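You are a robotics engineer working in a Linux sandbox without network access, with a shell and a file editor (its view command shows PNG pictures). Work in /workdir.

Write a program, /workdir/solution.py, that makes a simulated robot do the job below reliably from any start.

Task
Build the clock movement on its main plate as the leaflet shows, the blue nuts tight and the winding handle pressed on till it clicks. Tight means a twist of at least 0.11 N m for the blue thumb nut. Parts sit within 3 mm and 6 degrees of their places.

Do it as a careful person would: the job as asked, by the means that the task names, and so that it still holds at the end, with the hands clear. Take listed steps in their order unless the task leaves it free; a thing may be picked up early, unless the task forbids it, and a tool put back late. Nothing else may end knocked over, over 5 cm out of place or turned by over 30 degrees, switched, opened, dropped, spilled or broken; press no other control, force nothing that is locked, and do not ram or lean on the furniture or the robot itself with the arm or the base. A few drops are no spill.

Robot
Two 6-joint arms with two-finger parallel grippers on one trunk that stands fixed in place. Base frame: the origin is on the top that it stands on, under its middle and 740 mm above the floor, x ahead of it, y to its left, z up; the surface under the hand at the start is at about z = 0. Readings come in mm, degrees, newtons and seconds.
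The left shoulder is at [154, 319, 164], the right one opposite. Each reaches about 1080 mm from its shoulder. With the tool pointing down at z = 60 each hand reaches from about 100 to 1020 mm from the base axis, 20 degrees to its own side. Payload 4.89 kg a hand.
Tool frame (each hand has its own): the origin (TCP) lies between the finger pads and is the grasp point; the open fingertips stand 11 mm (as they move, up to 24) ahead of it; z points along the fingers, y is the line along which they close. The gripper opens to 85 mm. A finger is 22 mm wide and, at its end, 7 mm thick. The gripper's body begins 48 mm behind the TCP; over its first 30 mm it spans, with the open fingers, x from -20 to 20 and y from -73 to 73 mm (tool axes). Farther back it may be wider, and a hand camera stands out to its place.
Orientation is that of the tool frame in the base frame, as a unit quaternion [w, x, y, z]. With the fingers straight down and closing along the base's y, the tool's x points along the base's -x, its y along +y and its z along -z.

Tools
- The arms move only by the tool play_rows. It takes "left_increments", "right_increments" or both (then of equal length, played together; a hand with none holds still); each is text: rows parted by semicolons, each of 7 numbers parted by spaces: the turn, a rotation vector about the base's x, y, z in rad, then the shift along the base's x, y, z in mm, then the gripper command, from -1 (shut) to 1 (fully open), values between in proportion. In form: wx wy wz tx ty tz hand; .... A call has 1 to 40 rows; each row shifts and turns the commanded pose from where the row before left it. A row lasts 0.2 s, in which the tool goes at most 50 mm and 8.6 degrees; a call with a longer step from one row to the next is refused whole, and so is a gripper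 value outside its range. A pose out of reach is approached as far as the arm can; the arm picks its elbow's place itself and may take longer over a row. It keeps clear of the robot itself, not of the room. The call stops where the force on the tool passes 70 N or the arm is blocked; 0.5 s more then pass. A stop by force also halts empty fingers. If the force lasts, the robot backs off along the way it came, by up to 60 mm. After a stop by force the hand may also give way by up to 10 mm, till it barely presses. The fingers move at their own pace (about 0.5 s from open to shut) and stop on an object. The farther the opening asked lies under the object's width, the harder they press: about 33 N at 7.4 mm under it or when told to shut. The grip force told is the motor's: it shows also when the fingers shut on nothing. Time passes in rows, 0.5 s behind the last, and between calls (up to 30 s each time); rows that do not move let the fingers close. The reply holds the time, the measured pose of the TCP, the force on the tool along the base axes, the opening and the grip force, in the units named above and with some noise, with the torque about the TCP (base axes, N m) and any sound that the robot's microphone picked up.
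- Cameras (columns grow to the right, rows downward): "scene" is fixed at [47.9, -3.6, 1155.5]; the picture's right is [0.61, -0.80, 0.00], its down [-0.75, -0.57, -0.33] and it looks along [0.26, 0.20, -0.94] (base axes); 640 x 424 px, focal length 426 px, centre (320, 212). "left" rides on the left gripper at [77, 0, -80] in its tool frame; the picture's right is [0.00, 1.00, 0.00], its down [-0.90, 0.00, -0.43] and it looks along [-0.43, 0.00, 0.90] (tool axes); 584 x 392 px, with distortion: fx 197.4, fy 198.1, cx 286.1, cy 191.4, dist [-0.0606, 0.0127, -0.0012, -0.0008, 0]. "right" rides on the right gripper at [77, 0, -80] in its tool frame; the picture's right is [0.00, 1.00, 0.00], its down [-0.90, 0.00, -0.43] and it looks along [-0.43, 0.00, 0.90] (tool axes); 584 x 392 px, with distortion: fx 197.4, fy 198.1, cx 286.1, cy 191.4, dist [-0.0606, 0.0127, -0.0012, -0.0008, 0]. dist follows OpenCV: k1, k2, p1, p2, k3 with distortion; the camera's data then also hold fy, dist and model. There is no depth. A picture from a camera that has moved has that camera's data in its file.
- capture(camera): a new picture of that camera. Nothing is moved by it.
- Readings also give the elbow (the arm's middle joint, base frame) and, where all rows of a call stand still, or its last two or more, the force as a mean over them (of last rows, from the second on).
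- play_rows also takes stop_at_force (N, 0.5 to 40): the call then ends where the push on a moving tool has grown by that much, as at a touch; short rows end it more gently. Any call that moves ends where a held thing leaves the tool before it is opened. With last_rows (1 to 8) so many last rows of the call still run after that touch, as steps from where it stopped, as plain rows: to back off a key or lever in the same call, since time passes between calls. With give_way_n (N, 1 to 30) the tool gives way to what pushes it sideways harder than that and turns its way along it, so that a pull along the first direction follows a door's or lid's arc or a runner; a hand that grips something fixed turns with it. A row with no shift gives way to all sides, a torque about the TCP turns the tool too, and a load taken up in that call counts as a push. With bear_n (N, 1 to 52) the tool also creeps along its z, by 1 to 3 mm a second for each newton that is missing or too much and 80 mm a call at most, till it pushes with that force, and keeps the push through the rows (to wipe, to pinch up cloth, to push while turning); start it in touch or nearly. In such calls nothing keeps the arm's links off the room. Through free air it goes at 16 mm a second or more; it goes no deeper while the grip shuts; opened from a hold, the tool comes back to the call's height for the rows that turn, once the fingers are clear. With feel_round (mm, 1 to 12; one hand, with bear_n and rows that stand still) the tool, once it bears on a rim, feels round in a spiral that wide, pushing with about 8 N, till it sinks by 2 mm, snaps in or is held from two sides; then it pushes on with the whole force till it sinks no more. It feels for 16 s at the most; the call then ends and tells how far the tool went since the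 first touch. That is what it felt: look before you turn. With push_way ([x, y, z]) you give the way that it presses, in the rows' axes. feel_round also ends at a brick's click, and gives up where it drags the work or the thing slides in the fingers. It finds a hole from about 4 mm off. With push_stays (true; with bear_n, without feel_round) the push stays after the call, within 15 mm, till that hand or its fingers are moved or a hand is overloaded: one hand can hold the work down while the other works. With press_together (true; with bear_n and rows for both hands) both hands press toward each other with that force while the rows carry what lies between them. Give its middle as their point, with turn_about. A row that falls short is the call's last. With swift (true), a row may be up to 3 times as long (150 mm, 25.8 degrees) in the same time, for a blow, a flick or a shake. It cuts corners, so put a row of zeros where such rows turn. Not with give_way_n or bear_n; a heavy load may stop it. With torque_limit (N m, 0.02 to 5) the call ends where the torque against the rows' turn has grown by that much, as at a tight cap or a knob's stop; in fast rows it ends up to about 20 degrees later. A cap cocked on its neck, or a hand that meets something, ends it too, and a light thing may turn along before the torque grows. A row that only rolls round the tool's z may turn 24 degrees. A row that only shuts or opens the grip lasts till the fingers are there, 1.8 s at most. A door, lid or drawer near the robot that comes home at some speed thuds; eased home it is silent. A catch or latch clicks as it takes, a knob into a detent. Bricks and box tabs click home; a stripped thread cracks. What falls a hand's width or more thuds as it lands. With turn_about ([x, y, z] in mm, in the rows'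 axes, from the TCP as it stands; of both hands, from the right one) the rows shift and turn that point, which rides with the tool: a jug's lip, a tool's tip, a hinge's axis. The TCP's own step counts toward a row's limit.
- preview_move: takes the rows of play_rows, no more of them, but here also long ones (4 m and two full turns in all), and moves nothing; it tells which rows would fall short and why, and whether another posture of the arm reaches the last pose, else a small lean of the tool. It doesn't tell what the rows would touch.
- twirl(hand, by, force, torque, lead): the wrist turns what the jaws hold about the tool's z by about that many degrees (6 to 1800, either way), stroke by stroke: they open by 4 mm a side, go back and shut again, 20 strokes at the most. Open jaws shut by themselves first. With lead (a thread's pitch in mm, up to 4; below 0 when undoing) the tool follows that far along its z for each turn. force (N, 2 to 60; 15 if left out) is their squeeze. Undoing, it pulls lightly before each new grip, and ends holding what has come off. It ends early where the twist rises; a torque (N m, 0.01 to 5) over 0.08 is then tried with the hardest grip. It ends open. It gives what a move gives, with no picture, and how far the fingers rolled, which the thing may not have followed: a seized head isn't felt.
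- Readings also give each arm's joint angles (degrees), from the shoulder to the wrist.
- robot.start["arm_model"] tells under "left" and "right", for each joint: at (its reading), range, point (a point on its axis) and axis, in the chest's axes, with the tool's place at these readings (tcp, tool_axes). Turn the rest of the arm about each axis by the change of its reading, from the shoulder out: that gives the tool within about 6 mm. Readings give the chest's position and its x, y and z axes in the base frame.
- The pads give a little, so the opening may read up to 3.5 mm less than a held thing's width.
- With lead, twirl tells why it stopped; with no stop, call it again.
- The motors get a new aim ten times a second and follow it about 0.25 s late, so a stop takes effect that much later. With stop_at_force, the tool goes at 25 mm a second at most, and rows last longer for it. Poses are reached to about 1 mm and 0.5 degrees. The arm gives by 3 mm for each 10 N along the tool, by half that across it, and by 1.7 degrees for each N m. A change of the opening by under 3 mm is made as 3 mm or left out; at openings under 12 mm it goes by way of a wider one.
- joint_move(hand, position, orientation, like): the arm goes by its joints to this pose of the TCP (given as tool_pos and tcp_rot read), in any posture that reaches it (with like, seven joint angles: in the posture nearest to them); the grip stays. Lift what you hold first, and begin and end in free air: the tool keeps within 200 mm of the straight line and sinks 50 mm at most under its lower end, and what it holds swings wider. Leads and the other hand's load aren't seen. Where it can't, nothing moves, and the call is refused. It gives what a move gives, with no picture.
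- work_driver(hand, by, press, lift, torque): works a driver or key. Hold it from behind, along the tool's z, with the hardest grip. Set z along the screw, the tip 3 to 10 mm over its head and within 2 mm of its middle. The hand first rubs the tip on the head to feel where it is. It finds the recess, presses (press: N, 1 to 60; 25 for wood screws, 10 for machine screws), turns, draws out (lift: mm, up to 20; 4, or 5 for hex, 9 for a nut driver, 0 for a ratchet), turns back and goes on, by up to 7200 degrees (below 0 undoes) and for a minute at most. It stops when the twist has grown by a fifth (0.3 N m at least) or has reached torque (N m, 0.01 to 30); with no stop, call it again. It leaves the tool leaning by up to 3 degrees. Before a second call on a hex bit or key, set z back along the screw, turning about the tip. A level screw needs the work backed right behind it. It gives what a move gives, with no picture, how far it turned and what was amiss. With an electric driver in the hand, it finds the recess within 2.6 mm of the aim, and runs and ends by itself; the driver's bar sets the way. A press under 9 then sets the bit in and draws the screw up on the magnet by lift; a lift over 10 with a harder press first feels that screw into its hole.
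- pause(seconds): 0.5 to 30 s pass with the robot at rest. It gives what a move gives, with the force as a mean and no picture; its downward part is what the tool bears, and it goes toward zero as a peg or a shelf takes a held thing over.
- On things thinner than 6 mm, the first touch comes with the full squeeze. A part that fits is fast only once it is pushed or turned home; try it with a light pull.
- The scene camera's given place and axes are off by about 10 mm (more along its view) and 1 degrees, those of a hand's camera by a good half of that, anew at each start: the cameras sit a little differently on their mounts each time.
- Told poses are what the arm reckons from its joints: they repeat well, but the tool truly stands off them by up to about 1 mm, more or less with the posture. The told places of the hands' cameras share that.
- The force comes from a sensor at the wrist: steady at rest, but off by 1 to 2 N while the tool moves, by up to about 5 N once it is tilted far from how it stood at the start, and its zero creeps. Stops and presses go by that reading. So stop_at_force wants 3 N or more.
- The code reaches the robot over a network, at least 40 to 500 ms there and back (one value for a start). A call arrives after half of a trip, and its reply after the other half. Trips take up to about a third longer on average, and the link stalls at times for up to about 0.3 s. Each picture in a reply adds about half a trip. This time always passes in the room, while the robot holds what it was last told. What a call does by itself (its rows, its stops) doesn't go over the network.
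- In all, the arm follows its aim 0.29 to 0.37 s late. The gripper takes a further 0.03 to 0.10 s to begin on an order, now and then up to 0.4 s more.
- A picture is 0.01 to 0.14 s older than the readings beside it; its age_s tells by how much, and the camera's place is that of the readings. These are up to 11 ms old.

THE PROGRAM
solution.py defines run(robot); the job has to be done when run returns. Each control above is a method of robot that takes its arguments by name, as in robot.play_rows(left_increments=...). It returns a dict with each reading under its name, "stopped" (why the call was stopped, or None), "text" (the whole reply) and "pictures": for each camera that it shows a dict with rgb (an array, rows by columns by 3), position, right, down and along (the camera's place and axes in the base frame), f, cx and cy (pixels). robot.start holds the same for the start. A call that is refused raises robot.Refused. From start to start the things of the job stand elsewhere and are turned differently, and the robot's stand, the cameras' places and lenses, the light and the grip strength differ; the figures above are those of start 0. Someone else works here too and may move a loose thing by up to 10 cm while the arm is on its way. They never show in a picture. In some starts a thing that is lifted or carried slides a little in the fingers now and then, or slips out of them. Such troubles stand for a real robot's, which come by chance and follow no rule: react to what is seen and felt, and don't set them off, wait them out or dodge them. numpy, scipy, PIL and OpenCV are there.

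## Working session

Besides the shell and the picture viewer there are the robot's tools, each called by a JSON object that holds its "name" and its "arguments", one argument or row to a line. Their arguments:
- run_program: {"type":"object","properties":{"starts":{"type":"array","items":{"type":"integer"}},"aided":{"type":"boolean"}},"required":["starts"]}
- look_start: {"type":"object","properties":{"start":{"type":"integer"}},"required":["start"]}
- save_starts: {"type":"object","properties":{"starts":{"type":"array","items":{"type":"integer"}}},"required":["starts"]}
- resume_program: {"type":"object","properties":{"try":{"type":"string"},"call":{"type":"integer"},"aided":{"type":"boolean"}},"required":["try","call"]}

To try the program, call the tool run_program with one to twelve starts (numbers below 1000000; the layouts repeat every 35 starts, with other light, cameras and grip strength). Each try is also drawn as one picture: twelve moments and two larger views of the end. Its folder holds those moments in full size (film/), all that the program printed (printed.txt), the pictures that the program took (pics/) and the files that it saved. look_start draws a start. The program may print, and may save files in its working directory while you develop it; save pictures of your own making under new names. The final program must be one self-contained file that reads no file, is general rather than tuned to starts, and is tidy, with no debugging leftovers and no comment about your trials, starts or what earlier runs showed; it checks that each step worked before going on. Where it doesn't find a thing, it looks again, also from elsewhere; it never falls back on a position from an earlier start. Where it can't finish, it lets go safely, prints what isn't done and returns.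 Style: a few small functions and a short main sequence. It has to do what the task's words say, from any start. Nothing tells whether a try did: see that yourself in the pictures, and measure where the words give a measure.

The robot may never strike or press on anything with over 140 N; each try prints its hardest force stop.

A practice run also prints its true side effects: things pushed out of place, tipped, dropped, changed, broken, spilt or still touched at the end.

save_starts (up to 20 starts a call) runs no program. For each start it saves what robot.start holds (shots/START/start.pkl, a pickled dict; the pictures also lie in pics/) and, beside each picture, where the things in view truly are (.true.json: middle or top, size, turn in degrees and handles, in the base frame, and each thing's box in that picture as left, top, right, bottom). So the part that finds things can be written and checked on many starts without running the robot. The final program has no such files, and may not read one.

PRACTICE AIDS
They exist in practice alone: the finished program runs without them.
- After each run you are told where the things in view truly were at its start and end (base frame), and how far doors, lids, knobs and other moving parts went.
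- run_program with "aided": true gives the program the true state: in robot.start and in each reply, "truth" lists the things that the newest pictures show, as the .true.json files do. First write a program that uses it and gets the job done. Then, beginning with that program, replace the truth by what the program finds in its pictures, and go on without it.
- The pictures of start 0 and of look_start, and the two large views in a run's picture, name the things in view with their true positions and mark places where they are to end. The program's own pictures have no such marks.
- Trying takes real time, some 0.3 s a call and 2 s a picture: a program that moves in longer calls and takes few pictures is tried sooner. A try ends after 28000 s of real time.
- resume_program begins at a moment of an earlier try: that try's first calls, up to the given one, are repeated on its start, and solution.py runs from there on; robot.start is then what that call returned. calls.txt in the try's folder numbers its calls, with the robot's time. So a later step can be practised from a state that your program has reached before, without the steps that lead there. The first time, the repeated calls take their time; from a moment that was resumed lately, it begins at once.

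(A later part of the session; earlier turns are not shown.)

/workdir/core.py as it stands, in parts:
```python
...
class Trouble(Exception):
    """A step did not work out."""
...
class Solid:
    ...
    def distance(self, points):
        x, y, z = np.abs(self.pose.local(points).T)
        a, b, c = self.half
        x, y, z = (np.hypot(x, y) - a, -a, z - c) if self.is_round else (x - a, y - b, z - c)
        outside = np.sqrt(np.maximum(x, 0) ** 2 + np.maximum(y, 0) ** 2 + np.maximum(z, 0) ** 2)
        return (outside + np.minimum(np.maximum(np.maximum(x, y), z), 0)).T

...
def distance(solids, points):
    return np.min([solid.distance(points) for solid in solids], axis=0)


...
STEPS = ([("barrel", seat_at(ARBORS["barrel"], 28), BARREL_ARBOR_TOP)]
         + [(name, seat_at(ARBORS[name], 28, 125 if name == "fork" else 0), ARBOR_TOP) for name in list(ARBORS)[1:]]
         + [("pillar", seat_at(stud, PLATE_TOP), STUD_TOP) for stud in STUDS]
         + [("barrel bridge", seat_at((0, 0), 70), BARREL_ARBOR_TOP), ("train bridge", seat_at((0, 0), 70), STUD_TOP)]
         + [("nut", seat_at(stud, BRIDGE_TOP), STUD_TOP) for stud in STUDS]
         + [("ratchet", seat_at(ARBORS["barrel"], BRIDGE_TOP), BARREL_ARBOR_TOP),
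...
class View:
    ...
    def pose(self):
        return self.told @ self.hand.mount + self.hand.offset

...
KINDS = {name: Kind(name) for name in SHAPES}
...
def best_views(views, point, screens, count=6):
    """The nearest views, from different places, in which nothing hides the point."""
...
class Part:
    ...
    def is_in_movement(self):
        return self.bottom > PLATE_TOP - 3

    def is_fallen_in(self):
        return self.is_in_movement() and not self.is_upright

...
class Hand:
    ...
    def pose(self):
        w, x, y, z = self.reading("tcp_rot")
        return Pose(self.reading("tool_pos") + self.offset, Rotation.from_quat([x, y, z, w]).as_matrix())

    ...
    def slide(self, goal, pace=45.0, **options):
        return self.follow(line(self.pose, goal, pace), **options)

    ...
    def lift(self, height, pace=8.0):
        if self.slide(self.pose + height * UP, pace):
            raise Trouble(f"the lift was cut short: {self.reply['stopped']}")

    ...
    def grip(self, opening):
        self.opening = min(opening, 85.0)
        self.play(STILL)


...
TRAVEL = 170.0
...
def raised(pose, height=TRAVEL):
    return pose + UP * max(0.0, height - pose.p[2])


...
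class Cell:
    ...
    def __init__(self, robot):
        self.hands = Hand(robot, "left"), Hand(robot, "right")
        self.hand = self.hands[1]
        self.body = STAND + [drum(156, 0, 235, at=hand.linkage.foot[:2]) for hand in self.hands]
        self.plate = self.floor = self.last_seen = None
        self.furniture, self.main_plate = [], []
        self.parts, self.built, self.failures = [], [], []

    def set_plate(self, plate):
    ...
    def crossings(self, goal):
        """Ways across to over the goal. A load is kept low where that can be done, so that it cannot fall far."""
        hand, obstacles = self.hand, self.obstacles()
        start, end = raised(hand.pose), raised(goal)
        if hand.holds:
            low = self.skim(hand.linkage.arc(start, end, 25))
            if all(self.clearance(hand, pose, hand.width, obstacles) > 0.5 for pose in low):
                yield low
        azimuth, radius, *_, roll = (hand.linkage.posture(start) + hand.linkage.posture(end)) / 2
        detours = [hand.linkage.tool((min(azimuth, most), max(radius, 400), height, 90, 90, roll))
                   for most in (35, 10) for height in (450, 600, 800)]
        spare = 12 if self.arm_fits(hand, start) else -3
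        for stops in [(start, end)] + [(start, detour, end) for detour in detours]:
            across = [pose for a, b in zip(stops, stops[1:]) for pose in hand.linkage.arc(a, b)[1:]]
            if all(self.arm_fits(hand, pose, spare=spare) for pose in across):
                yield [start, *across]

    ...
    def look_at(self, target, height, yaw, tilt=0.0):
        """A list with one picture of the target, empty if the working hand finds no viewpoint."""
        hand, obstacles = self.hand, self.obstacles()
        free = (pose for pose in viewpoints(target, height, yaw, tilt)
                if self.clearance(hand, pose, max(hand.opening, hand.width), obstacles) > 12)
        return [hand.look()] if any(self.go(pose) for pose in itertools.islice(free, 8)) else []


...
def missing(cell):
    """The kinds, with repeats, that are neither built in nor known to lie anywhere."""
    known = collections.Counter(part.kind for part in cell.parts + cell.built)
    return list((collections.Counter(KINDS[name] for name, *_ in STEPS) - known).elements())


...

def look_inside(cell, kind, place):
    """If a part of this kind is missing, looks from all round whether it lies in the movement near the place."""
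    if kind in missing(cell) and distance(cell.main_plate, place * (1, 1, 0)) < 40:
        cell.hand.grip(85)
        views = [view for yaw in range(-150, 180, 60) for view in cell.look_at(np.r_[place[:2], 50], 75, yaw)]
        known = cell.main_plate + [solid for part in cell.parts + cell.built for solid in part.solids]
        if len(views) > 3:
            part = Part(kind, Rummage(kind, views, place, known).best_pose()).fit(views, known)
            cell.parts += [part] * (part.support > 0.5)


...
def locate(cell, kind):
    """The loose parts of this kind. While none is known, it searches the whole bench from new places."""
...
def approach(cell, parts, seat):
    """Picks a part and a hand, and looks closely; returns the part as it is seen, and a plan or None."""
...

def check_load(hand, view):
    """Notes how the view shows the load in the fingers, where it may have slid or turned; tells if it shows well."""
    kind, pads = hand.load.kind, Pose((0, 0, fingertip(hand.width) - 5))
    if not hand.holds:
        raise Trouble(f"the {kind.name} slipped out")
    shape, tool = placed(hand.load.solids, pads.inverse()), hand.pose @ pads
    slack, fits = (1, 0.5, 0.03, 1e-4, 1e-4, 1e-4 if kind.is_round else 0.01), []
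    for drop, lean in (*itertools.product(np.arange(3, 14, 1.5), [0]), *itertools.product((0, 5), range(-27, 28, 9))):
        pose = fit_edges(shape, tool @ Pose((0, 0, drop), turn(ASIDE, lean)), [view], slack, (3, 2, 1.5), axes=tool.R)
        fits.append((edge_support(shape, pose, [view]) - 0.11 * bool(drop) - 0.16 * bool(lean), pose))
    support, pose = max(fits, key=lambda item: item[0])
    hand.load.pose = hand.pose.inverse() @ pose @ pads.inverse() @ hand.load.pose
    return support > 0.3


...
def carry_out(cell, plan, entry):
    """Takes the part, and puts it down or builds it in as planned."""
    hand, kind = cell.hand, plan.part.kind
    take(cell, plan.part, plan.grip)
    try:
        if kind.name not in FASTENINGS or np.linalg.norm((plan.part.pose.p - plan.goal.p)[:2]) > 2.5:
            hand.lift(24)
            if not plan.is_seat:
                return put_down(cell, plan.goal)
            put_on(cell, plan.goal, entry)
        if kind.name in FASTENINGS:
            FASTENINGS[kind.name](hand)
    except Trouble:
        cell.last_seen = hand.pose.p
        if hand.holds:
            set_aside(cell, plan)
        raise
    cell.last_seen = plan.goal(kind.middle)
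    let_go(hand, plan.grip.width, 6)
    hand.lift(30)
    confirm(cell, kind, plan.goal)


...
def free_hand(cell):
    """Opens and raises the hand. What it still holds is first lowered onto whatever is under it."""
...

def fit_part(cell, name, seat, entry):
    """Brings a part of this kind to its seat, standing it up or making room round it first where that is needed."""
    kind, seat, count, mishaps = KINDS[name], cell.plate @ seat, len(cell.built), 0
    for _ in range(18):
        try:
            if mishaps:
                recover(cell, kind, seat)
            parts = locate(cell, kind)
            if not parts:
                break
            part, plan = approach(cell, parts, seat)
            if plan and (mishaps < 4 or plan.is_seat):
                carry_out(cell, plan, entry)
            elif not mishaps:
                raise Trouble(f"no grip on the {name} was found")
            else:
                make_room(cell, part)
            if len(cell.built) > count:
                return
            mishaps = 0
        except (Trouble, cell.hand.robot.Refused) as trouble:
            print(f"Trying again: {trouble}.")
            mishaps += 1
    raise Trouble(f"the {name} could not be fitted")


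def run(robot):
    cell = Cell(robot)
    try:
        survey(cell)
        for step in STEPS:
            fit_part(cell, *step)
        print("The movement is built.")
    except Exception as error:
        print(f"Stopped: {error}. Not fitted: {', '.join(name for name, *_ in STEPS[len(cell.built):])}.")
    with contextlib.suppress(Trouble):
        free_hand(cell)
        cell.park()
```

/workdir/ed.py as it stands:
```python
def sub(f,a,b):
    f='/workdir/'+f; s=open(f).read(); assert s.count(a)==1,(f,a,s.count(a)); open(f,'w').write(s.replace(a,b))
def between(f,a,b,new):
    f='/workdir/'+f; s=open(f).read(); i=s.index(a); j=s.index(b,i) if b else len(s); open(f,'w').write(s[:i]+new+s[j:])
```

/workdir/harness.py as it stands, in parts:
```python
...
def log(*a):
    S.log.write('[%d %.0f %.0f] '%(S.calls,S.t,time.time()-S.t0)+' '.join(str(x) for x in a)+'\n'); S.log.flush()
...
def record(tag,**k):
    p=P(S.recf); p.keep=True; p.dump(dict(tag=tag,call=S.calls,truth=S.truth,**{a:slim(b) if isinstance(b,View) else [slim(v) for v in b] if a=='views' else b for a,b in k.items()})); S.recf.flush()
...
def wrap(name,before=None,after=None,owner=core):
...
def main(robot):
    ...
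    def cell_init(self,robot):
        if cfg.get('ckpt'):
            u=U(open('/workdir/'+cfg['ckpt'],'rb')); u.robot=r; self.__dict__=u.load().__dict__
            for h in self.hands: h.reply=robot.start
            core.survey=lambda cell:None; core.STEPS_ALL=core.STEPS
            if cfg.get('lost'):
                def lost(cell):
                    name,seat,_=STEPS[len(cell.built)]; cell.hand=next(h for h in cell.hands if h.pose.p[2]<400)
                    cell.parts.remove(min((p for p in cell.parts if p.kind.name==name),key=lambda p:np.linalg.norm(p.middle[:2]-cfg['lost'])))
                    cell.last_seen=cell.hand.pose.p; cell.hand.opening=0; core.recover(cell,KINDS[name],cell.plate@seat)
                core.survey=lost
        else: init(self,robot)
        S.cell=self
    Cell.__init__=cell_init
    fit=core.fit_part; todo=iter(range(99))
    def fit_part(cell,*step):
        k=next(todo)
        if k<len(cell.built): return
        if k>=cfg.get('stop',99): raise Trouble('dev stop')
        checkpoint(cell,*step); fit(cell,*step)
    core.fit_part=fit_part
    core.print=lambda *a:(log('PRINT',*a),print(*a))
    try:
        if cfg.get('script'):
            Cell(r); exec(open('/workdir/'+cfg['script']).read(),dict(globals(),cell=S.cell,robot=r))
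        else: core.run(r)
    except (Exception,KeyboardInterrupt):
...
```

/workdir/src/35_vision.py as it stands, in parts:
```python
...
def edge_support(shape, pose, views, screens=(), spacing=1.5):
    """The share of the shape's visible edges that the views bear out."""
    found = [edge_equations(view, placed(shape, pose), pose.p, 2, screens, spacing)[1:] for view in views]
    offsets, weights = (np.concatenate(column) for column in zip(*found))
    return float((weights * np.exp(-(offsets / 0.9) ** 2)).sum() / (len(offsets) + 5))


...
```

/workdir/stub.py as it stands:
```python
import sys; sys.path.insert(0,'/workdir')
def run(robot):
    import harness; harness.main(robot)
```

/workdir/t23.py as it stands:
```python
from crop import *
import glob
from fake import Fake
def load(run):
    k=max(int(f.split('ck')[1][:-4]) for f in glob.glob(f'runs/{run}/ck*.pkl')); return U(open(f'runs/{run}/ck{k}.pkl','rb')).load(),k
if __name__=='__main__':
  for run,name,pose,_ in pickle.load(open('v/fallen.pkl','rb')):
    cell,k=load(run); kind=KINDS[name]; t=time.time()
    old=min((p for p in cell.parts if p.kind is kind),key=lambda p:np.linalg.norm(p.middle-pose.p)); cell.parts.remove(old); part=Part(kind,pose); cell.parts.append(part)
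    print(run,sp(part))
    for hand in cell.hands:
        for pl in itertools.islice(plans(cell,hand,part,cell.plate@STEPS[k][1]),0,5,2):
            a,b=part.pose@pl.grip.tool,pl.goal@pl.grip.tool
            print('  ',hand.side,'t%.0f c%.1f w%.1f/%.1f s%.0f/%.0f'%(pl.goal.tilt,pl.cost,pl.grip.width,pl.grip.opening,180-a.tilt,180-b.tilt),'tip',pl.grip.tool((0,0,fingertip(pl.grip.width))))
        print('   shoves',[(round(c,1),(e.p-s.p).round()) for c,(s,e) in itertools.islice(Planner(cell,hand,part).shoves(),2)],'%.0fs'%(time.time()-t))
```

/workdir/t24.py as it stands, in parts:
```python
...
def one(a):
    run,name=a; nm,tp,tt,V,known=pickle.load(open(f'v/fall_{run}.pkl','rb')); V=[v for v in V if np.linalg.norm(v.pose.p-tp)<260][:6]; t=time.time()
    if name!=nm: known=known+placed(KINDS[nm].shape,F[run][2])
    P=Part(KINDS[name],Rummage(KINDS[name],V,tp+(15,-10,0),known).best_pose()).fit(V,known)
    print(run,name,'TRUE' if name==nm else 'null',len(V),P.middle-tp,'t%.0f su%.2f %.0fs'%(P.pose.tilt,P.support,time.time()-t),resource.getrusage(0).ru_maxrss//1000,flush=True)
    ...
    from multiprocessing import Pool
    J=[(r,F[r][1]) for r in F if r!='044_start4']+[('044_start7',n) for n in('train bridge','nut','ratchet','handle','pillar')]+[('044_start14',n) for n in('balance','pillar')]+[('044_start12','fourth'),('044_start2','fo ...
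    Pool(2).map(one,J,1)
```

View /workdir/v/m.png

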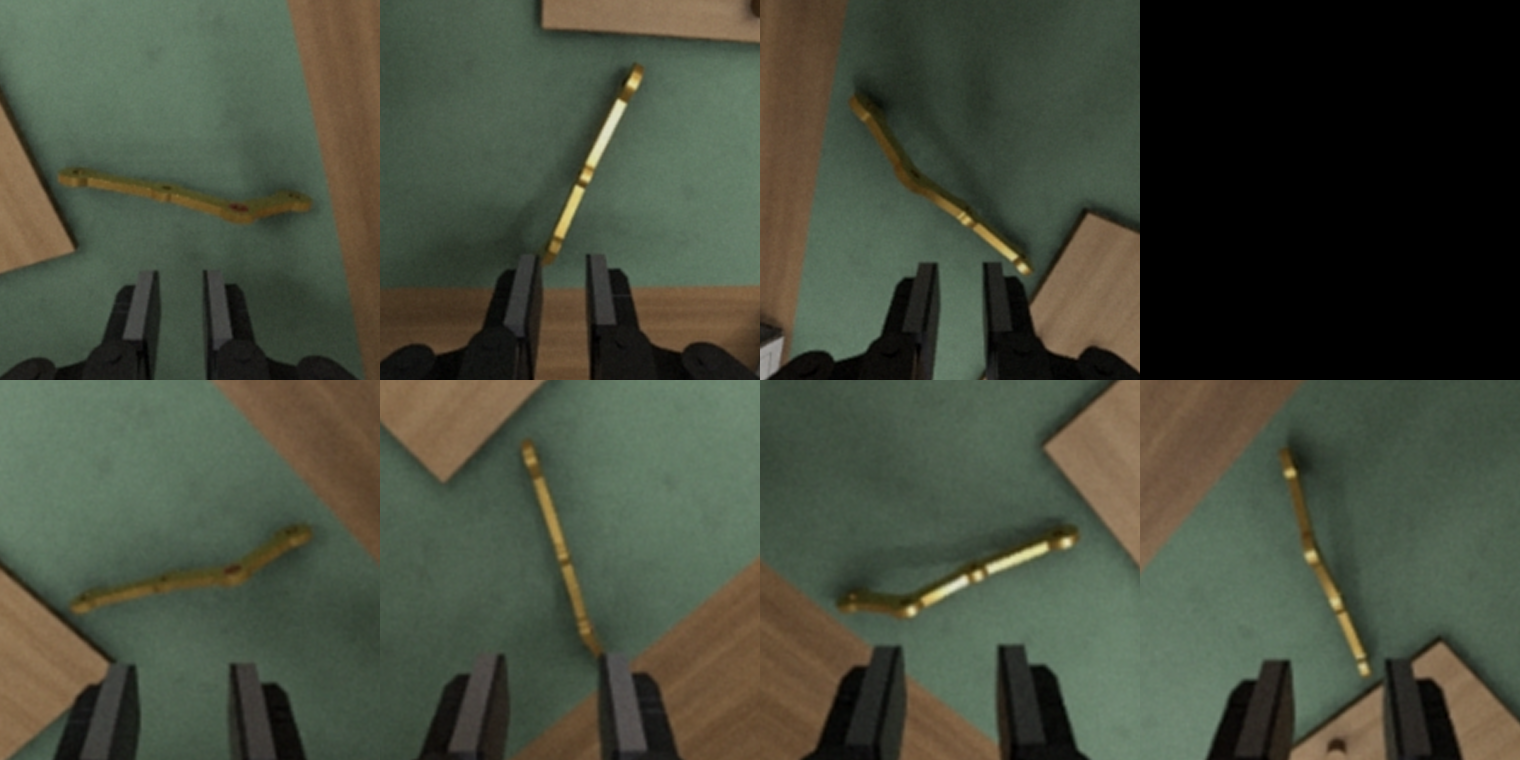

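```bash
cd /workdir; export OMP_NUM_THREADS=1 OPENBLAS_NUM_THREADS=1; cat > e1.py <<'E'
from ed import *
sub('src/70_build.py','''def check_load(hand, view):''','''def lift_clear(cell, part):
    """Lifts the load off its place. Out of the movement it is drawn slowly, and put back if it catches."""
    hand, start = cell.hand, cell.hand.pose
    if not part.is_fallen_in():
        hand.lift(24)
    elif hand.slide(raised(start, TRAVEL + 5), 5, stop_at_force=10):
        cell.failures.append((hand, start))
        free_hand(cell)
        raise Trouble(f"the {part.kind.name} did not come out of the movement")


def check_load(hand, view):''')
sub('src/70_build.py','''            hand.lift(24)
            if not plan.is_seat:''','''            lift_clear(cell, plan.part)
            if not plan.is_seat:''')
sub('src/50_cell.py','''        if hand.holds:
            low =''','''        if hand.holds and hand.pose.p[2] < TRAVEL:
            low =''')
E
python3 e1.py; ./build.sh; awk 'length>120' core.py; cat rp.py; cp stub.py solution.py; echo '{"ckpt":"runs/044_start12/ck2.pkl","lost":[142,198],"stop":3}' > dev.json
```

```text
"""offline: every rest pose of every kind through the planner"""
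from pl import *
np.set_printoptions(precision=1,suppress=True)
def com(kind):
    g=np.random.default_rng(0).uniform(kind.skin.min(0),kind.skin.max(0),(60000,3)); return g[distance(kind.shape,g)<0].mean(0)
COM={k:com(K) for k,K in KINDS.items()}
def settle(kind,pose):
    P=kind.skin-COM[kind.name]; u=pose.R[2].copy(); h=lambda u:-(P@u.T).min(0)
    for step in (.03,.01):
        for _ in range(300):
            F=frame(u,np.array([.3,.5,.81])); C=unit(u+step*np.array([heading(a) for a in range(0,360,15)])@F.T); H=h(C)
            if H.min()>h(u)-step*.3: break
            u=C[H.argmin()]
    R=swing(pose.R@u,UP)@pose.R
    if angle(R[:,2],UP)<3: R=frame(UP,R[:,0])
    m=pose(kind.middle); p=Pose(m-R@kind.middle,R); return p+UP*(pose(kind.skin)[:,2].min()-p(kind.skin)[:,2].min())
def rests(kind):
    out=[]
    for u in sphere(60):
        p=settle(kind,Pose(R=swing(u,UP)))
        if all(abs(p.tilt-q.tilt)>7 or (not kind.is_round and angle(np.abs(p.R[2]),np.abs(q.R[2]))>25) for q in out): out.append(p)
    return sorted(out,key=lambda p:p.tilt)
def one(a):
    name,n,xy,yaw=a; cell=mk(n); kind=KINDS[name]; seat=cell.plate@[s for k,s,e in STEPS if k==name][0]; res=[]
    cell.parts=[p for p in cell.parts if p.kind is not kind and np.linalg.norm(p.middle[:2]-xy)>70]; keep=cell.parts
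    for rest in rests(kind):
        if rest.tilt<1: continue
        R=turn(UP,yaw)@rest.R; p=Pose(np.r_[xy,0]-R@kind.middle,R); p=p+UP*(8*(cell.floor.inside(np.r_[xy,0])>0)-p(kind.skin)[:,2].min()); part=Part(kind,p); cell.parts=keep+[part]; out='t%d'%p.tilt
        for k in range(5):
            plan=best_plan(cell,part,seat)
            if not plan: out+=' NOPLAN'; break
            if plan.is_seat: break
            part.pose=settle(kind,plan.goal)
            if name=='pillar' and part.pose.tilt>170: part.pose=part.pose@Pose((0,0,44),DOWN)
            out+=' >%d(%d w%d c%d)'%(part.pose.tilt,plan.goal.tilt,plan.grip.width,plan.cost)
        else: out+=' LOOP'
        res.append(out)
    return name+': '+' | '.join(res)
if __name__=='__main__':
    names=sys.argv[1:] or [k for k in KINDS if k not in HOLES]
    for r in pool(one,[(k,*w) for k in names for w in ((30,(110,130),40),(3,(330,200),200))]): print(r,flush=True)
```

{"name": "resume_program", "arguments": {
  "try": "044_start12",
  "call": 228,
  "aided": true
}}

```text
start 12: the program ran to its end; ended at 785 s after 193 calls; force stops 0; side effects: none; picture: runs/051_start12/film.png
truly, at the start (base frame, mm): mainspring barrel middle [236.0, 214.0, 29.0], turned 79.0 degrees; centre wheel middle [171.0, -30.0, 21.0], turned 95.0 degrees; third wheel middle [309.0, 105.0, 19.0], turned 66.0 degrees; fourth wheel middle [78.0, 90.0, 21.0], turned -14.0 degrees; escape wheel middle [396.0, 153.0, 29.0], turned -2.0 degrees; pallet fork middle [300.0, 282.0, 29.0], turned -109.0 degrees; balance wheel middle [362.0, -116.0, 27.0], turned 89.0 degrees; ratchet wheel middle [245.0, 122.0, 14.0], turned -138.0 degrees; barrel bridge middle [385.0, -259.0, 20.0], turned -91.0 degrees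; train bridge middle [219.0, -278.0, 20.0], turned -91.0 degrees; brass pillar middle [523.0, 291.0, 22.0], turned -164.0 degrees; brass pillar middle [370.0, 82.0, 22.0], turned -60.0 degrees; brass pillar middle [507.0, 64.0, 22.0], turned 176.0 degrees; brass pillar middle [454.0, -27.0, 30.0], turned -173.0 degrees; blue thumb nut middle [487.0, -67.0, 15.0], turned 174.0 degrees; blue thumb nut middle [111.0, -76.0, 7.0], turned 47.0 degrees
truly, at the end (base frame, mm): mainspring barrel middle [284.0, 28.0, 49.0], turned 66.0 degrees; centre wheel middle [304.0, 0.0, 49.0], turned 123.0 degrees; third wheel middle [286.0, -26.0, 49.0], turned -154.0 degrees; fourth wheel middle [78.0, 90.0, 21.0], turned -14.0 degrees; escape wheel middle [396.0, 153.0, 29.0], turned -2.0 degrees; pallet fork middle [300.0, 282.0, 29.0], turned -109.0 degrees; balance wheel middle [362.0, -116.0, 27.0], turned 89.0 degrees; ratchet wheel middle [245.0, 122.0, 14.0], turned -138.0 degrees; barrel bridge middle [385.0, -259.0, 20.0], turned -91.0 degrees; train bridge middle [219.0, -278.0, 20.0], turned -91.0 degrees; brass pillar middle [523.0, 291.0, 22.0], turned -164.0 degrees; brass pillar middle [370.0, 82.0, 22.0], turned -60.0 degrees; brass pillar middle [507.0, 64.0, 22.0], turned 176.0 degrees; brass pillar middle [454.0, -27.0, 30.0], turned -173.0 degrees; blue thumb nut middle [487.0, -67.0, 15.0], turned 174.0 degrees; blue thumb nut middle [111.0, -76.0, 7.0], turned 47.0 degrees
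Trying again: the third did not come out of the movement.
Stopped: dev stop. Not fitted: fourth, escape, fork, balance, pillar, pillar, pillar, pillar, barrel bridge, train bridge, nut, nut, nut, nut, ratchet, handle.
rss 392 cpu 127 built 3 calls 193 sim 785 real 471
```

```bash
cd /workdir; grep -v refused runs/051_start12/log.txt | cut -c1-200 | head -50; echo '{"ckpt":"runs/044_start14/ck5.pkl","lost":[463,287],"stop":6}' > dev.json
```

```text
[12 414 18]  stock 3 [] miss ['third']
[24 436 38]  stock 4 [] miss ['third']
[43 464 120]  rummage [268.5 -19.2  45.9] t134 true[ 0.5 -0.8 -0.9] t135 45s
[43 464 121]  inside third [274.8   9.8 158.3] ['third [268.5 -19.3  45.4] t135 su0.55 true[ 0.5 -0.7 -0.4] t135']
[43 464 121] === step 2 third
[45 464 146]  plan right relay t76 [ 82.7 225.8  15.8] c18.8 w11.6/21.6 s25/34 tip [2.8 1.1 7. ]
[55 518 167]  took third [268.5 -19.3  45.2] t135 su0.55 true[ 0.5 -0.7 -0.2] t135 w 13.2
[56 519 168]    * play_rows stopped in row 3 (right hand): the force on the tool changed by as muc  [270.3 -21.2  74.9] F [ 2.3 -3.2 -2.4] w 13.2
[57 520 170]    * play_rows stopped in row 3 (right hand): the force on the tool changed by as muc  [270.3 -21.1  74.8] F [ 1.5 -3.8 -2.4] w 13.2
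[60 525 174] PRINT Trying again: the third did not come out of the movement.
[72 542 190]  stock 3 [] miss ['third']
[84 564 211]  stock 4 [] miss ['third']
[103 592 283]  rummage [268.7 -22.   45.1] t136 true[ 0.3 -1.  -0.1] t135 37s
[103 592 283]  inside third [270.3 -19.7 170. ] ['third [268.6 -21.8  45.4] t136 su0.56 true[ 0.4 -1.2 -0.4] t135']
[105 592 310]  plan right relay t76 [ 82.7 225.8  15.8] c19.4 w44.5/54.5 s26/34 tip [ 1.5  0.2 32.5]
[115 642 325]  took third [268.7 -21.7  45.5] t136 su0.56 true[ 0.3 -1.3 -0.5] t135 w 43.2
[118 653 341]  high carry 176
[119 653 342]  hold [-1.3  0.4 -0. ] [ 0.  0. -0.] w 43.2 su 0.51 true[ 1.7 -1.5 -0.6] t76
[125 664 356]    * play_rows stopped in row 13 (right hand): the force on the tool changed by as mu  [103.2 226.7  41.5] F [ 0.8  0.4 -3.1] w 43.2
[128 670 361]  put down third [102.7 226.2  21.1] t76 su0.00
[137 687 377]  stock 3 ['third [ 90.  222.2  16.3] t56 su0.53 true[ 1.  -1.2 -0.3] t55'] miss []
[139 687 379]  plan right relay t0 [157.2 153.9   0. ] c3.9 w11.7/21.7 s26/30 tip [ 3.  -0.4 32.4]
[145 701 389]  took third [ 90.  222.2  16.4] t56 su0.53 true[ 1.  -1.2 -0.4] t55 w 12.0
[149 708 399]  hold [ 0.1  0.7 -0. ] [-0.  0.  0.] w 12.0 su 0.46 true[ 0.6 -0.8  0.4] t1
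[151 713 405]    * play_rows stopped in row 14 (right hand): the force on the tool changed by as mu  [158.4 144.8  54. ] F [ 1.6 -1.9  1.7] w 12.0
[154 718 408]  put down third [157.6 154.4  20.5] t0 su0.00
[163 736 423]  stock 3 ['third [157.6 154.6  20.8] t0 su0.66 true[ 0.4 -1.6  0.2] t0'] miss []
[165 736 424]  plan right seat c0.9 w11.7/21.7 s0/0 tip [ 0.   0.  30.4]
[175 754 437]  took third [157.6 154.7  20.7] t0 su0.66 true[ 0.4 -1.7  0.3] t0 w 12.5
[179 760 446]  hold [ 0.3 -0.3 -0. ] [0. 0. 0.] w 12.5 su 0.52 true[ 0.8 -1.   1.1] t1
[180 762 448]  slide from [285.5 -24.5 134.6]
[182 770 458]    * play_rows stopped in row 21 (right hand): the force on the tool changed by as mu  [285.5 -24.1  82.1] F [-0.4  0.9  1.1] w 12.5
[182 770 458]  slid to -0.2 over seat [285.5 -24.1  82.1]
[186 774 463]  sits True 0.58 true[ 0.6 -1.2 -0. ] t0
[186 774 463] PRINT Stopped: dev stop. Not fitted: fourth, escape, fork, balance, pillar, pillar, pillar, pillar, barrel bridge, train bridge, nut, nut, nut, nut, ratchet, handle.
```

{"name": "resume_program", "arguments": {
  "try": "044_start14",
  "call": 393,
  "aided": true
}}

```text
start 14: the program ran to its end; ended at 1052 s after 139 calls; force stops 0; side effects: none; picture: runs/052_start14/film.png
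truly, at the start (base frame, mm): mainspring barrel middle [59.0, 104.0, 21.0], turned 82.0 degrees; centre wheel middle [101.0, 263.0, 21.0], turned -67.0 degrees; third wheel middle [440.0, 407.0, 21.0], turned 171.0 degrees; fourth wheel middle [288.0, 180.0, 27.0], turned 58.0 degrees; escape wheel middle [261.0, 316.0, 29.0], turned 161.0 degrees; pallet fork middle [464.0, 287.0, 29.0], turned 123.0 degrees; balance wheel middle [331.0, 246.0, 29.0], turned 33.0 degrees; ratchet wheel middle [399.0, 231.0, 14.0], turned -19.0 degrees; barrel bridge middle [445.0, -164.0, 20.0], turned -92.0 degrees; train bridge middle [279.0, -179.0, 20.0], turned -92.0 degrees; brass pillar middle [355.0, -58.0, 22.0], turned -117.0 degrees; brass pillar middle [397.0, 82.0, 30.0], turned 54.0 degrees; brass pillar middle [525.0, 376.0, 22.0], turned 103.0 degrees; brass pillar middle [462.0, 195.0, 22.0], turned 147.0 degrees; blue thumb nut middle [354.0, 181.0, 13.0], turned -42.0 degrees; blue thumb nut middle [524.0, 293.0, 7.0], turned -7.0 degrees
truly, at the end (base frame, mm): mainspring barrel middle [284.0, 128.0, 49.0], turned 113.0 degrees; centre wheel middle [304.0, 100.0, 49.0], turned -53.0 degrees; third wheel middle [286.0, 74.0, 49.0], turned 172.0 degrees; fourth wheel middle [396.0, -3.0, 17.0], turned -101.0 degrees; escape wheel middle [315.0, 36.0, 49.0], turned 58.0 degrees; pallet fork middle [291.0, 20.0, 49.0], turned 35.0 degrees; balance wheel middle [331.0, 245.0, 29.0], turned 33.0 degrees; ratchet wheel middle [399.0, 231.0, 14.0], turned -19.0 degrees; barrel bridge middle [445.0, -164.0, 20.0], turned -92.0 degrees; train bridge middle [279.0, -179.0, 20.0], turned -92.0 degrees; brass pillar middle [355.0, -58.0, 22.0], turned -117.0 degrees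; brass pillar middle [397.0, 82.0, 30.0], turned 54.0 degrees; brass pillar middle [525.0, 376.0, 22.0], turned 103.0 degrees; brass pillar middle [462.0, 195.0, 22.0], turned 147.0 degrees; blue thumb nut middle [354.0, 181.0, 13.0], turned -42.0 degrees; blue thumb nut middle [524.0, 293.0, 7.0], turned -7.0 degrees
Stopped: dev stop. Not fitted: balance, pillar, pillar, pillar, pillar, barrel bridge, train bridge, nut, nut, nut, nut, ratchet, handle.
rss 342 cpu 81 built 6 calls 139 sim 1052 real 354
```

```bash
cd /workdir; grep -v refused runs/052_start14/log.txt | cut -c1-200 | head -50; cp sol045.py solution.py
```

```text
[12 780 27]  stock 3 [] miss ['fork']
[24 810 53]  stock 4 [] miss ['fork']
[43 842 137]  rummage [292.6  68.9  61.3] t85 true[ 0.2  0.3 -0.4] t87 44s
[43 842 137]  inside fork [308.6  42.5 146.4] ['fork [292.1  68.8  61.3] t86 su0.54 true[ 0.7  0.3 -0.4] t87']
[43 842 137] === step 5 fork
[45 842 162]  plan right relay t76 [ 397.7 -333.2    5.1] c18.5 w8.8/18.8 s4/14 tip [-0.5  1.4  4.5]
[55 891 178]  took fork [292.1  68.8  61.3] t86 su0.54 true[ 0.7  0.3 -0.3] t87 w 8.8
[56 896 190]    * play_rows None thud [287.   50.7 175.8] F [ 0.5  0.3 -0.8] w 8.8
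[58 900 196]  high carry 176
[59 900 197]  hold [ 0.1 -1.  -0. ] [-0.  -0.   0.4] w 8.8 su 0.42 true[ 2.4  0.7 -1.1] t79
[65 911 211]    * play_rows stopped in row 11 (right hand): the force on the tool changed by as mu  [ 396.9 -331.6   29.9] F [ 0.4  0.2 -0.6] w 8.8
[68 918 216]  put down fork [ 418.7 -327.9   10. ] t76 su0.00
[77 934 233]  stock 3 ['fork [ 420.1 -329.3    7.6] t77 su0.53 true[ 1.   0.5 -0.7] t78'] miss []
[79 934 236]  plan right relay t0 [ 380.5 -217.9    8. ] c6.5 w11.7/21.7 s27/50 tip [-2.6  5.4 41.9]
[87 953 248]  took fork [ 420.2 -329.3    7.5] t77 su0.53 true[ 0.8  0.5 -0.6] t78 w 11.5
[91 961 260]  hold [0.3 0.7 0. ] [-0.  -0.   0.4] w 11.5 su 0.55 true[-0.5 -0.5  0.2] t1
[93 966 268]    * play_rows stopped in row 14 (right hand): the force on the tool changed by as mu  [ 392.7 -224.3   65.8] F [-0.2  0.9 -0.3] w 11.5
[96 971 274]  put down fork [ 376.9 -220.8   28.2] t0 su0.00
[105 991 293]  stock 3 ['fork [ 376.4 -220.7   29. ] t0 su0.63 true[ 0.4 -0.4 -0. ] t0'] miss []
[107 991 295]  plan right seat c2.4 w11.7/21.7 s0/0 tip [ 0.   0.  34.4]
[117 1012 310]  took fork [ 376.3 -220.7   28.9] t0 su0.63 true[ 0.5 -0.4  0.1] t0 w 12.5
[121 1018 320]  hold [-0.2 -0.5 -0. ] [ 0.   0.  -0.1] w 12.5 su 0.57 true[ 0.5 -1.   0.3] t0
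[126 1026 330]  slide from [294.7  23.8 139.4]
[128 1035 340]    * play_rows stopped in row 21 (right hand): the force on the tool changed by as mu  [294.6  23.6  87.5] F [0.5 0.4 0.2] w 12.5
[128 1035 340]  slid to 0.1 over seat [294.6  23.6  87.5]
[132 1039 345]  sits True 0.55 true[-0.3 -0.3 -0. ] t0
[132 1039 345] PRINT Stopped: dev stop. Not fitted: balance, pillar, pillar, pillar, pillar, barrel bridge, train bridge, nut, nut, nut, nut, ratchet, handle.
```

```bash
cd /workdir; export OMP_NUM_THREADS=1 OPENBLAS_NUM_THREADS=1; grep -n "def edge_support" -A22 src/35_vision.py; cat > sc_over.py <<'E'
views=[v for x,yaw in ((-50,-110),(-50,20),(-30,150),(50,110),(50,-20),(30,-150)) for v in cell.look_at(cell.plate((x,0,50)),60,yaw)]
record('over',views=views,built=[(p.kind,p.pose) for p in cell.built],plate=cell.plate)
E
cat > t27.py <<'E'
from t23 import *
for run in ('044_start2','044_start4','044_start7','044_start12','044_start14'):
    nm,tp,tt,V,known=pickle.load(open(f'v/fall_{run}.pkl','rb')); cell,k=load(run)
    out=[]
    for i,(name,seat,_) in enumerate(STEPS[:13]):
        pose=cell.plate@seat; kind=KINDS[name]; sc=[s for j,p in enumerate(cell.built) if j!=i for s in p.solids]
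        W=best_views(V,pose(kind.middle),[],4)
        out.append('%s%s %.2f'%('+' if i<k else '-',name[:4],edge_support(kind.shape,pose,W,sc) if W else -1))
    print(run,len(V),[round(np.linalg.norm(v.pose.p-tp)) for v in V][:7],' '.join(out))
E
python3 t27.py
```

```text
190:def edge_support(shape, pose, views, screens=(), spacing=1.5):
191-    """The share of the shape's visible edges that the views bear out."""
192-    found = [edge_equations(view, placed(shape, pose), pose.p, 2, screens, spacing)[1:] for view in views]
193-    offsets, weights = (np.concatenate(column) for column in zip(*found))
194-    return float((weights * np.exp(-(offsets / 0.9) ** 2)).sum() / (len(offsets) + 5))
195-
196-
197-def picture_shift(view, solids, reach):
198-    """The pixel shift that lays the solids' edges best on the picture's."""
199-    _, pixels, normals = visible_edges(view, solids, spacing=3)
200-    shifts = np.array(list(itertools.product(range(-reach, reach + 1), repeat=2)))
201-    if len(pixels) == 0:
202-        return np.zeros(2)
203-    strength = view.contrast(pixels[::2, None] + shifts, normals[::2, None])
204-    return shifts[(strength / (strength + 2)).sum(0).argmax()]
205-
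206-
207-def align(hand, plate, views, reaches):
208-    """Moves the camera's mount and the plate's pose together onto the edges; returns the latter."""
209-    slack = np.array([30, 30, 0.02, 0.004, 0.004, 0.2, 8, 8, 8, 0.02, 0.02, 0.02])
210-    for reach in reaches:
211-        solids, equations = placed(PLATE, plate), []
212-        for view in views:
044_start2 5 [174, 174, 179, 179, 509] +barr 0.63 +cent 0.53 +thir 0.57 +four 0.45 +esca 0.47 +fork 0.58 -bala 0.13 -pill 0.11 -pill 0.14 -pill 0.13 -pill 0.13 -barr 0.22 -trai 0.26Traceback (most recent call last):
  File "/workdir/t27.py", line 3, in <module>
    nm,tp,tt,V,known=pickle.load(open(f'v/fall_{run}.pkl','rb')); cell,k=load(run)
                                 ~~~~^^^^^^^^^^^^^^^^^^^^^^^^^^
FileNotFoundError: [Errno 2] No such file or directory: 'v/fall_044_start4.pkl'
```

```bash
cd /workdir; export OMP_NUM_THREADS=1 OPENBLAS_NUM_THREADS=1; sed -i "s/'044_start4',//" t27.py; python3 t27.py
```

```text
044_start2 5 [174, 174, 179, 179, 509] +barr 0.63 +cent 0.53 +thir 0.57 +four 0.45 +esca 0.47 +fork 0.58 -bala 0.13 -pill 0.11 -pill 0.14 -pill 0.13 -pill 0.13 -barr 0.22 -trai 0.26
044_start7 8 [118, 147, 155, 164, 169, 170, 179] +barr 0.56 +cent 0.51 +thir 0.56 +four 0.53 +esca 0.43 +fork 0.42 +bala 0.44 +pill 0.46 +pill 0.57 +pill 0.50 +pill 0.59 -barr 0.24 -trai 0.27
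044_start12 8 [146, 151, 152, 155, 156, 162, 178] +barr 0.50 +cent 0.56 -thir 0.21 -four 0.10 -esca 0.09 -fork 0.16 -bala 0.09 -pill 0.12 -pill 0.11 -pill 0.18 -pill 0.12 -barr 0.22 -trai 0.19
044_start14 5 [148, 155, 164, 179, 181] +barr 0.53 +cent 0.52 +thir 0.60 +four 0.51 +esca 0.47 -fork 0.20 -bala 0.14 -pill 0.12 -pill 0.13 -pill 0.14 -pill 0.19 -barr 0.22 -trai 0.24
```

```bash
cd /workdir; export OMP_NUM_THREADS=1 OPENBLAS_NUM_THREADS=1; cat > e1.py <<'E'
from ed import *
sub('src/55_survey.py','''def look_inside(cell, kind, place):
    """If a part of this kind is missing, looks from all round whether it lies in the movement near the place."""
    if kind in missing(cell) and distance(cell.main_plate, place * (1, 1, 0)) < 40:
        cell.hand.grip(85)
        views = [view for yaw in range(-150, 180, 60) for view in cell.look_at(np.r_[place[:2], 50], 75, yaw)]
''','''def movement_views(cell, place):
    """Pictures from all round a place in the movement, with the fingers out of the way."""
    cell.hand.grip(85)
    return [view for yaw in range(-150, 180, 60) for view in cell.look_at(np.r_[place[:2], 50], 75, yaw)]


def look_over(cell):
    """Checks what is built but not yet fastened. From the first part that is gone, the steps are to be done again."""
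    views = [] if any(part.kind.name == "nut" for part in cell.built) else movement_views(cell, cell.plate.p)
    cell.is_disturbed = False
    for count, part in enumerate(cell.built if len(views) > 2 else ()):
        screens = [solid for other in cell.built if other is not part for solid in other.solids]
        if edge_support(part.kind.shape, part.pose, views, screens) < 0.33:
            print(f"The {part.kind.name} has come off its seat.")
            cell.parts, cell.built = cell.parts + cell.built[count + 1:], cell.built[:count]
            return


def look_inside(cell, kind, place):
    """If a part of this kind is missing, looks whether it lies in the movement near the place."""
    if kind in missing(cell) and distance(cell.main_plate, place * (1, 1, 0)) < 40:
        views = movement_views(cell, place)
''')
sub('src/50_cell.py','''        self.parts, self.built, self.failures = [], [], []
''','''        self.parts, self.built, self.failures, self.is_disturbed = [], [], [], False
''')
sub('src/70_build.py','''    hand, start = cell.hand, cell.hand.pose
    if not part.is_fallen_in():
''','''    hand, start = cell.hand, cell.hand.pose
    cell.is_disturbed |= part.is_fallen_in()
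    if not part.is_fallen_in():
''')
sub('src/70_build.py','''def fit_part(cell, name, seat, entry):''','''def strays(cell, kind):
    """A list with the latest part, if any, that is of another kind and has to come out of the movement first."""
    return [part for name, *_ in STEPS for part in cell.parts
            if part.kind.name == name != kind.name and part.is_in_movement()][-1:]


def fit_part(cell, name, seat, entry):''')
sub('src/70_build.py','''            parts = locate(cell, kind)
            if not parts:
                break
            part, plan = approach(cell, parts, seat)
''','''            parts = strays(cell, kind) or locate(cell, kind)
            if not parts:
                break
            part, plan = approach(cell, parts, seat if parts[0].kind is kind else None)
''')
sub('src/90_main.py','''        for step in STEPS:
            fit_part(cell, *step)
''','''        while len(cell.built) < len(STEPS):
            fit_part(cell, *STEPS[len(cell.built)])
            if cell.is_disturbed:
                look_over(cell)
''')
sub('harness.py','''    fit=core.fit_part; todo=iter(range(99))
    def fit_part(cell,*step):
        k=next(todo)
        if k<len(cell.built): return
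''','''    fit=core.fit_part
    def fit_part(cell,*step):
        k=len(cell.built)
''')
sub('harness.py',"            for h in self.hands: h.reply=robot.start\n","            for h in self.hands: h.reply=robot.start\n            self.is_disturbed=bool(cfg.get('disturbed'))\n")
E
python3 e1.py; ./build.sh; awk 'length>120' core.py; cat >> probes.py <<'E'
_es=core.edge_support
def _lo(cell):
    core.edge_support=lambda *a,**k:(lambda r:(log(' over %.2f'%r,len(a[2])),r)[1])(_es(*a,**k))
wrap('look_over',before=_lo,after=lambda r,cell:setattr(core,'edge_support',_es))
E
cp stub.py solution.py; echo '{"ckpt":"runs/052_start14/ck6.pkl","disturbed":1,"stop":7}' > dev.json; ls runs/052_start14/*.pkl; sed -n 522,530p runs/052_start14/calls.txt; wc -l runs/052_start14/calls.txt
```

```text
runs/052_start14/ck5.pkl
runs/052_start14/rec.pkl
522 1036.1 s play_rows
523 1037.3 s play_rows
524 1039.2 s play_rows
525 1039.5 s capture
526 1041.3 s play_rows
527 1041.6 s preview_move
528 1043.7 s play_rows
529 1043.9 s preview_move
530 1047.6 s play_rows
532 runs/052_start14/calls.txt
```

```bash
cd /workdir; sed -i 's/cell.hand.opening=0; core.recover/cell.hand.opening=cell.hand.width*(cell.hand.width>2); core.recover/' harness.py; echo '{"ckpt":"runs/044_start14/ck5.pkl","lost":[463,287],"disturbed":1,"stop":7}' > dev.json
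```

```text
(no output)
```

{"name": "resume_program", "arguments": {
  "try": "052_start14",
  "call": 461,
  "aided": true
}}

```text
start 14: the program ran to its end; ended at 1567 s after 344 calls; force stops 0; side effects: none; picture: runs/053_start14/film.png
truly, at the start (base frame, mm): mainspring barrel middle [59.0, 104.0, 21.0], turned 82.0 degrees; centre wheel middle [101.0, 263.0, 21.0], turned -67.0 degrees; third wheel middle [440.0, 407.0, 21.0], turned 171.0 degrees; fourth wheel middle [288.0, 180.0, 27.0], turned 58.0 degrees; escape wheel middle [261.0, 316.0, 29.0], turned 161.0 degrees; pallet fork middle [464.0, 287.0, 29.0], turned 123.0 degrees; balance wheel middle [331.0, 246.0, 29.0], turned 33.0 degrees; ratchet wheel middle [399.0, 231.0, 14.0], turned -19.0 degrees; barrel bridge middle [445.0, -164.0, 20.0], turned -92.0 degrees; train bridge middle [279.0, -179.0, 20.0], turned -92.0 degrees; brass pillar middle [355.0, -58.0, 22.0], turned -117.0 degrees; brass pillar middle [397.0, 82.0, 30.0], turned 54.0 degrees; brass pillar middle [525.0, 376.0, 22.0], turned 103.0 degrees; brass pillar middle [462.0, 195.0, 22.0], turned 147.0 degrees; blue thumb nut middle [354.0, 181.0, 13.0], turned -42.0 degrees; blue thumb nut middle [524.0, 293.0, 7.0], turned -7.0 degrees
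truly, at the end (base frame, mm): mainspring barrel middle [284.0, 128.0, 49.0], turned 113.0 degrees; centre wheel middle [304.0, 100.0, 49.0], turned -53.0 degrees; third wheel middle [286.0, 74.0, 49.0], turned 172.0 degrees; fourth wheel middle [310.0, 60.0, 49.0], turned -174.0 degrees; escape wheel middle [314.0, 36.0, 49.0], turned 55.0 degrees; pallet fork middle [291.0, 20.0, 49.0], turned 36.0 degrees; balance wheel middle [273.0, 7.0, 49.0], turned -11.0 degrees; ratchet wheel middle [399.0, 231.0, 14.0], turned -19.0 degrees; barrel bridge middle [445.0, -164.0, 20.0], turned -92.0 degrees; train bridge middle [279.0, -179.0, 20.0], turned -92.0 degrees; brass pillar middle [355.0, -58.0, 22.0], turned -117.0 degrees; brass pillar middle [397.0, 82.0, 30.0], turned 54.0 degrees; brass pillar middle [525.0, 376.0, 22.0], turned 103.0 degrees; brass pillar middle [462.0, 195.0, 22.0], turned 147.0 degrees; blue thumb nut middle [354.0, 181.0, 13.0], turned -42.0 degrees; blue thumb nut middle [524.0, 293.0, 7.0], turned -7.0 degrees
The fourth has come off its seat.
Stopped: dev stop. Not fitted: pillar, pillar, pillar, pillar, barrel bridge, train bridge, nut, nut, nut, nut, ratchet, handle.
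rss 242 cpu 51 built 7 calls 344 sim 1566 real 680
```

```bash
cd /workdir; cp sol045.py solution.py; grep -v "refused\|play_rows stopped\| hold \|slid" runs/053_start14/log.txt | cut -c1-190 | head -80
```

```text
[15 941 24]  stock 4 ['fork [ 419.7 -330.6    9.4] t78 su0.59 true[ 1.3  1.8 -2.5] t78'] miss []
[15 941 24]  inside fork [ 356.7 -332.1   72.4] []
[15 941 24] === step 5 fork
[24 966 49]  stock 3 ['fork [ 420.2 -329.1    7.1] t76 su0.51 true[ 0.9  0.3 -0.2] t78'] miss []
[26 966 53]  plan right relay t0 [ 380.5 -217.9    8. ] c6.5 w11.7/21.7 s26/50 tip [-2.5  5.4 41.9]
[36 989 69]  took fork [ 420.2 -329.1    7.2] t76 su0.51 true[ 0.8  0.3 -0.3] t78 w 11.5
[45 1006 98]  put down fork [ 376.6 -221.1   28.9] t0 su0.00
[54 1026 119]  stock 3 ['fork [ 377.1 -221.5   29. ] t0 su0.62 true[-0.3 -0.6 -0. ] t0'] miss []
[56 1026 121]  plan right seat c2.4 w11.7/21.7 s0/0 tip [ 0.   0.  34.4]
[62 1042 132]  took fork [ 377.1 -221.5   29. ] t0 su0.62 true[-0.3 -0.6 -0. ] t0 w 12.5
[77 1068 165]  sits True 0.63 true[-0.3 -0.3 -0. ] t0
[96 1101 194]  over 0.52 6
[96 1101 194]  over 0.49 6
[96 1101 194]  over 0.65 6
[96 1101 194]  over 0.18 6
[96 1101 194] PRINT The fourth has come off its seat.
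[96 1101 194] === step 3 fourth
[105 1123 223]  stock 3 ['fork [291.4  20.2  49. ] t0 su0.56 true[-0.6 -0.4  0. ] t0', 'fourth [396.4  -2.6  17.2] t79 su0.53 true[-0.4 -0.4 -0.2] t79', 'escape [314.1  36.3  50.1] t0 su0.45
[107 1123 231]  plan right relay t0 [ 471.3 -328.6    0. ] c3.8 w11.7/21.7 s10/10 tip [-6.   0.  35.9]
[117 1151 246]  took fork [291.4  20.2  49. ] t0 su0.56 true[-0.6 -0.3  0. ] t0 w 12.5
[130 1175 273]  put down fork [ 466.5 -329.3   20.1] t0 su0.00
[139 1194 294]  stock 3 ['escape [314.   36.4  49.1] t0 su0.50 true[ 1.  -0.4 -0.1] t0'] miss []
[141 1194 298]  plan right relay t0 [136.5 175.4   0. ] c3.7 w11.7/21.7 s0/0 tip [ 0.  0. 34.]
[151 1214 313]  took escape [314.1  36.4  48.8] t0 su0.50 true[ 0.9 -0.4  0.2] t0 w 12.5
[164 1236 338]  put down escape [136.  175.3  20.8] t0 su0.00
[173 1255 357]  stock 3 ['fourth [396.6  -2.6  17.6] t79 su0.60 true[-0.6 -0.4 -0.6] t79', 'nut [414.3 -22.5  14.7] t0 su0.80 '] miss []
[175 1255 361]  plan right relay t0 [463.5  52.4   8. ] c11.7 w37.0/47.0 s32/50 tip [ 2.9  0.8 22.7]
[185 1276 376]  took fourth [396.6  -2.6  17.7] t79 su0.60 true[-0.6 -0.4 -0.7] t79 w 36.8
[198 1300 407]  put down fourth [463.2  52.8  28.2] t1 su0.00
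[207 1318 423]  stock 3 ['fourth [463.3  53.4  29.6] t0 su0.64 true[ 0.7 -0.4 -0.6] t0'] miss []
[209 1318 425]  plan right seat c1.4 w11.7/21.7 s0/0 tip [ 0.   0.  31.1]
[217 1334 438]  took fourth [463.3  53.4  29.6] t0 su0.64 true[ 0.7 -0.4 -0.6] t0 w 11.5
[228 1355 465]  sits True 0.59 true[ 0.4 -0.5 -0. ] t0
[228 1355 465] === step 4 escape
[237 1374 481]  stock 3 ['escape [136.1 175.6  21.5] t0 su0.54 true[-0.1 -0.6 -0.5] t0'] miss []
[239 1374 483]  plan right seat c1.8 w11.7/21.7 s0/0 tip [ 0.  0. 34.]
[249 1392 496]  took escape [136.  175.6  21.4] t0 su0.54 true[-0.  -0.6 -0.4] t0 w 11.5
[264 1419 533]  sits True 0.50 true[ 0.1 -0.1 -0. ] t0
[264 1419 533] === step 5 fork
[273 1437 552]  stock 3 ['fork [ 465.8 -329.1   21.1] t0 su0.65 true[-0.  -0.9 -0.1] t0'] miss []
[275 1437 555]  plan right seat c2.3 w11.7/21.7 s0/0 tip [ 0.   0.  34.4]
[285 1460 569]  took fork [ 465.8 -329.1   21.1] t0 su0.65 true[-0.  -0.8 -0.1] t0 w 12.5
[300 1488 603]  sits True 0.62 true[-0.3 -0.3 -0. ] t0
[300 1488 603] === step 6 balance
[309 1506 619]  stock 3 ['balance [330.5 245.6  29.1] t0 su0.60 true[ 0.5 -0.6 -0.1] t0'] miss []
[311 1506 620]  plan right seat c0.8 w40.0/50.0 s0/0 tip [ 0.   0.  32.7]
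[321 1526 634]  took balance [330.5 245.6  29. ] t0 su0.60 true[ 0.5 -0.6 -0. ] t0 w 39.2
[337 1554 671]  sits True 0.49 true[ 0.8  0.2 -0. ] t0
[337 1554 671] PRINT Stopped: dev stop. Not fitted: pillar, pillar, pillar, pillar, barrel bridge, train bridge, nut, nut, nut, nut, ratchet, handle.
```

```bash
cd /workdir; export OMP_NUM_THREADS=1 OPENBLAS_NUM_THREADS=1
sed -i 's/        if rest.tilt<1: continue/        if rest.tilt<1 or (kind.is_flat and rest.tilt<170): continue/' rp.py; time timeout 560 python3 rp.py "barrel bridge" "train bridge"
```

```text
barrel bridge: t179 >179(179 w14 c37) >179(179 w14 c36) >179(179 w14 c36) >179(179 w14 c36) >179(179 w14 c36) LOOP
barrel bridge: t179 >0(72 w10 c29)
train bridge: t179 >0(72 w10 c36)
train bridge: t179 >179(179 w65 c37) >0(72 w10 c29)
real	0m33.255s
user	0m55.458s
sys	0m5.467s
```

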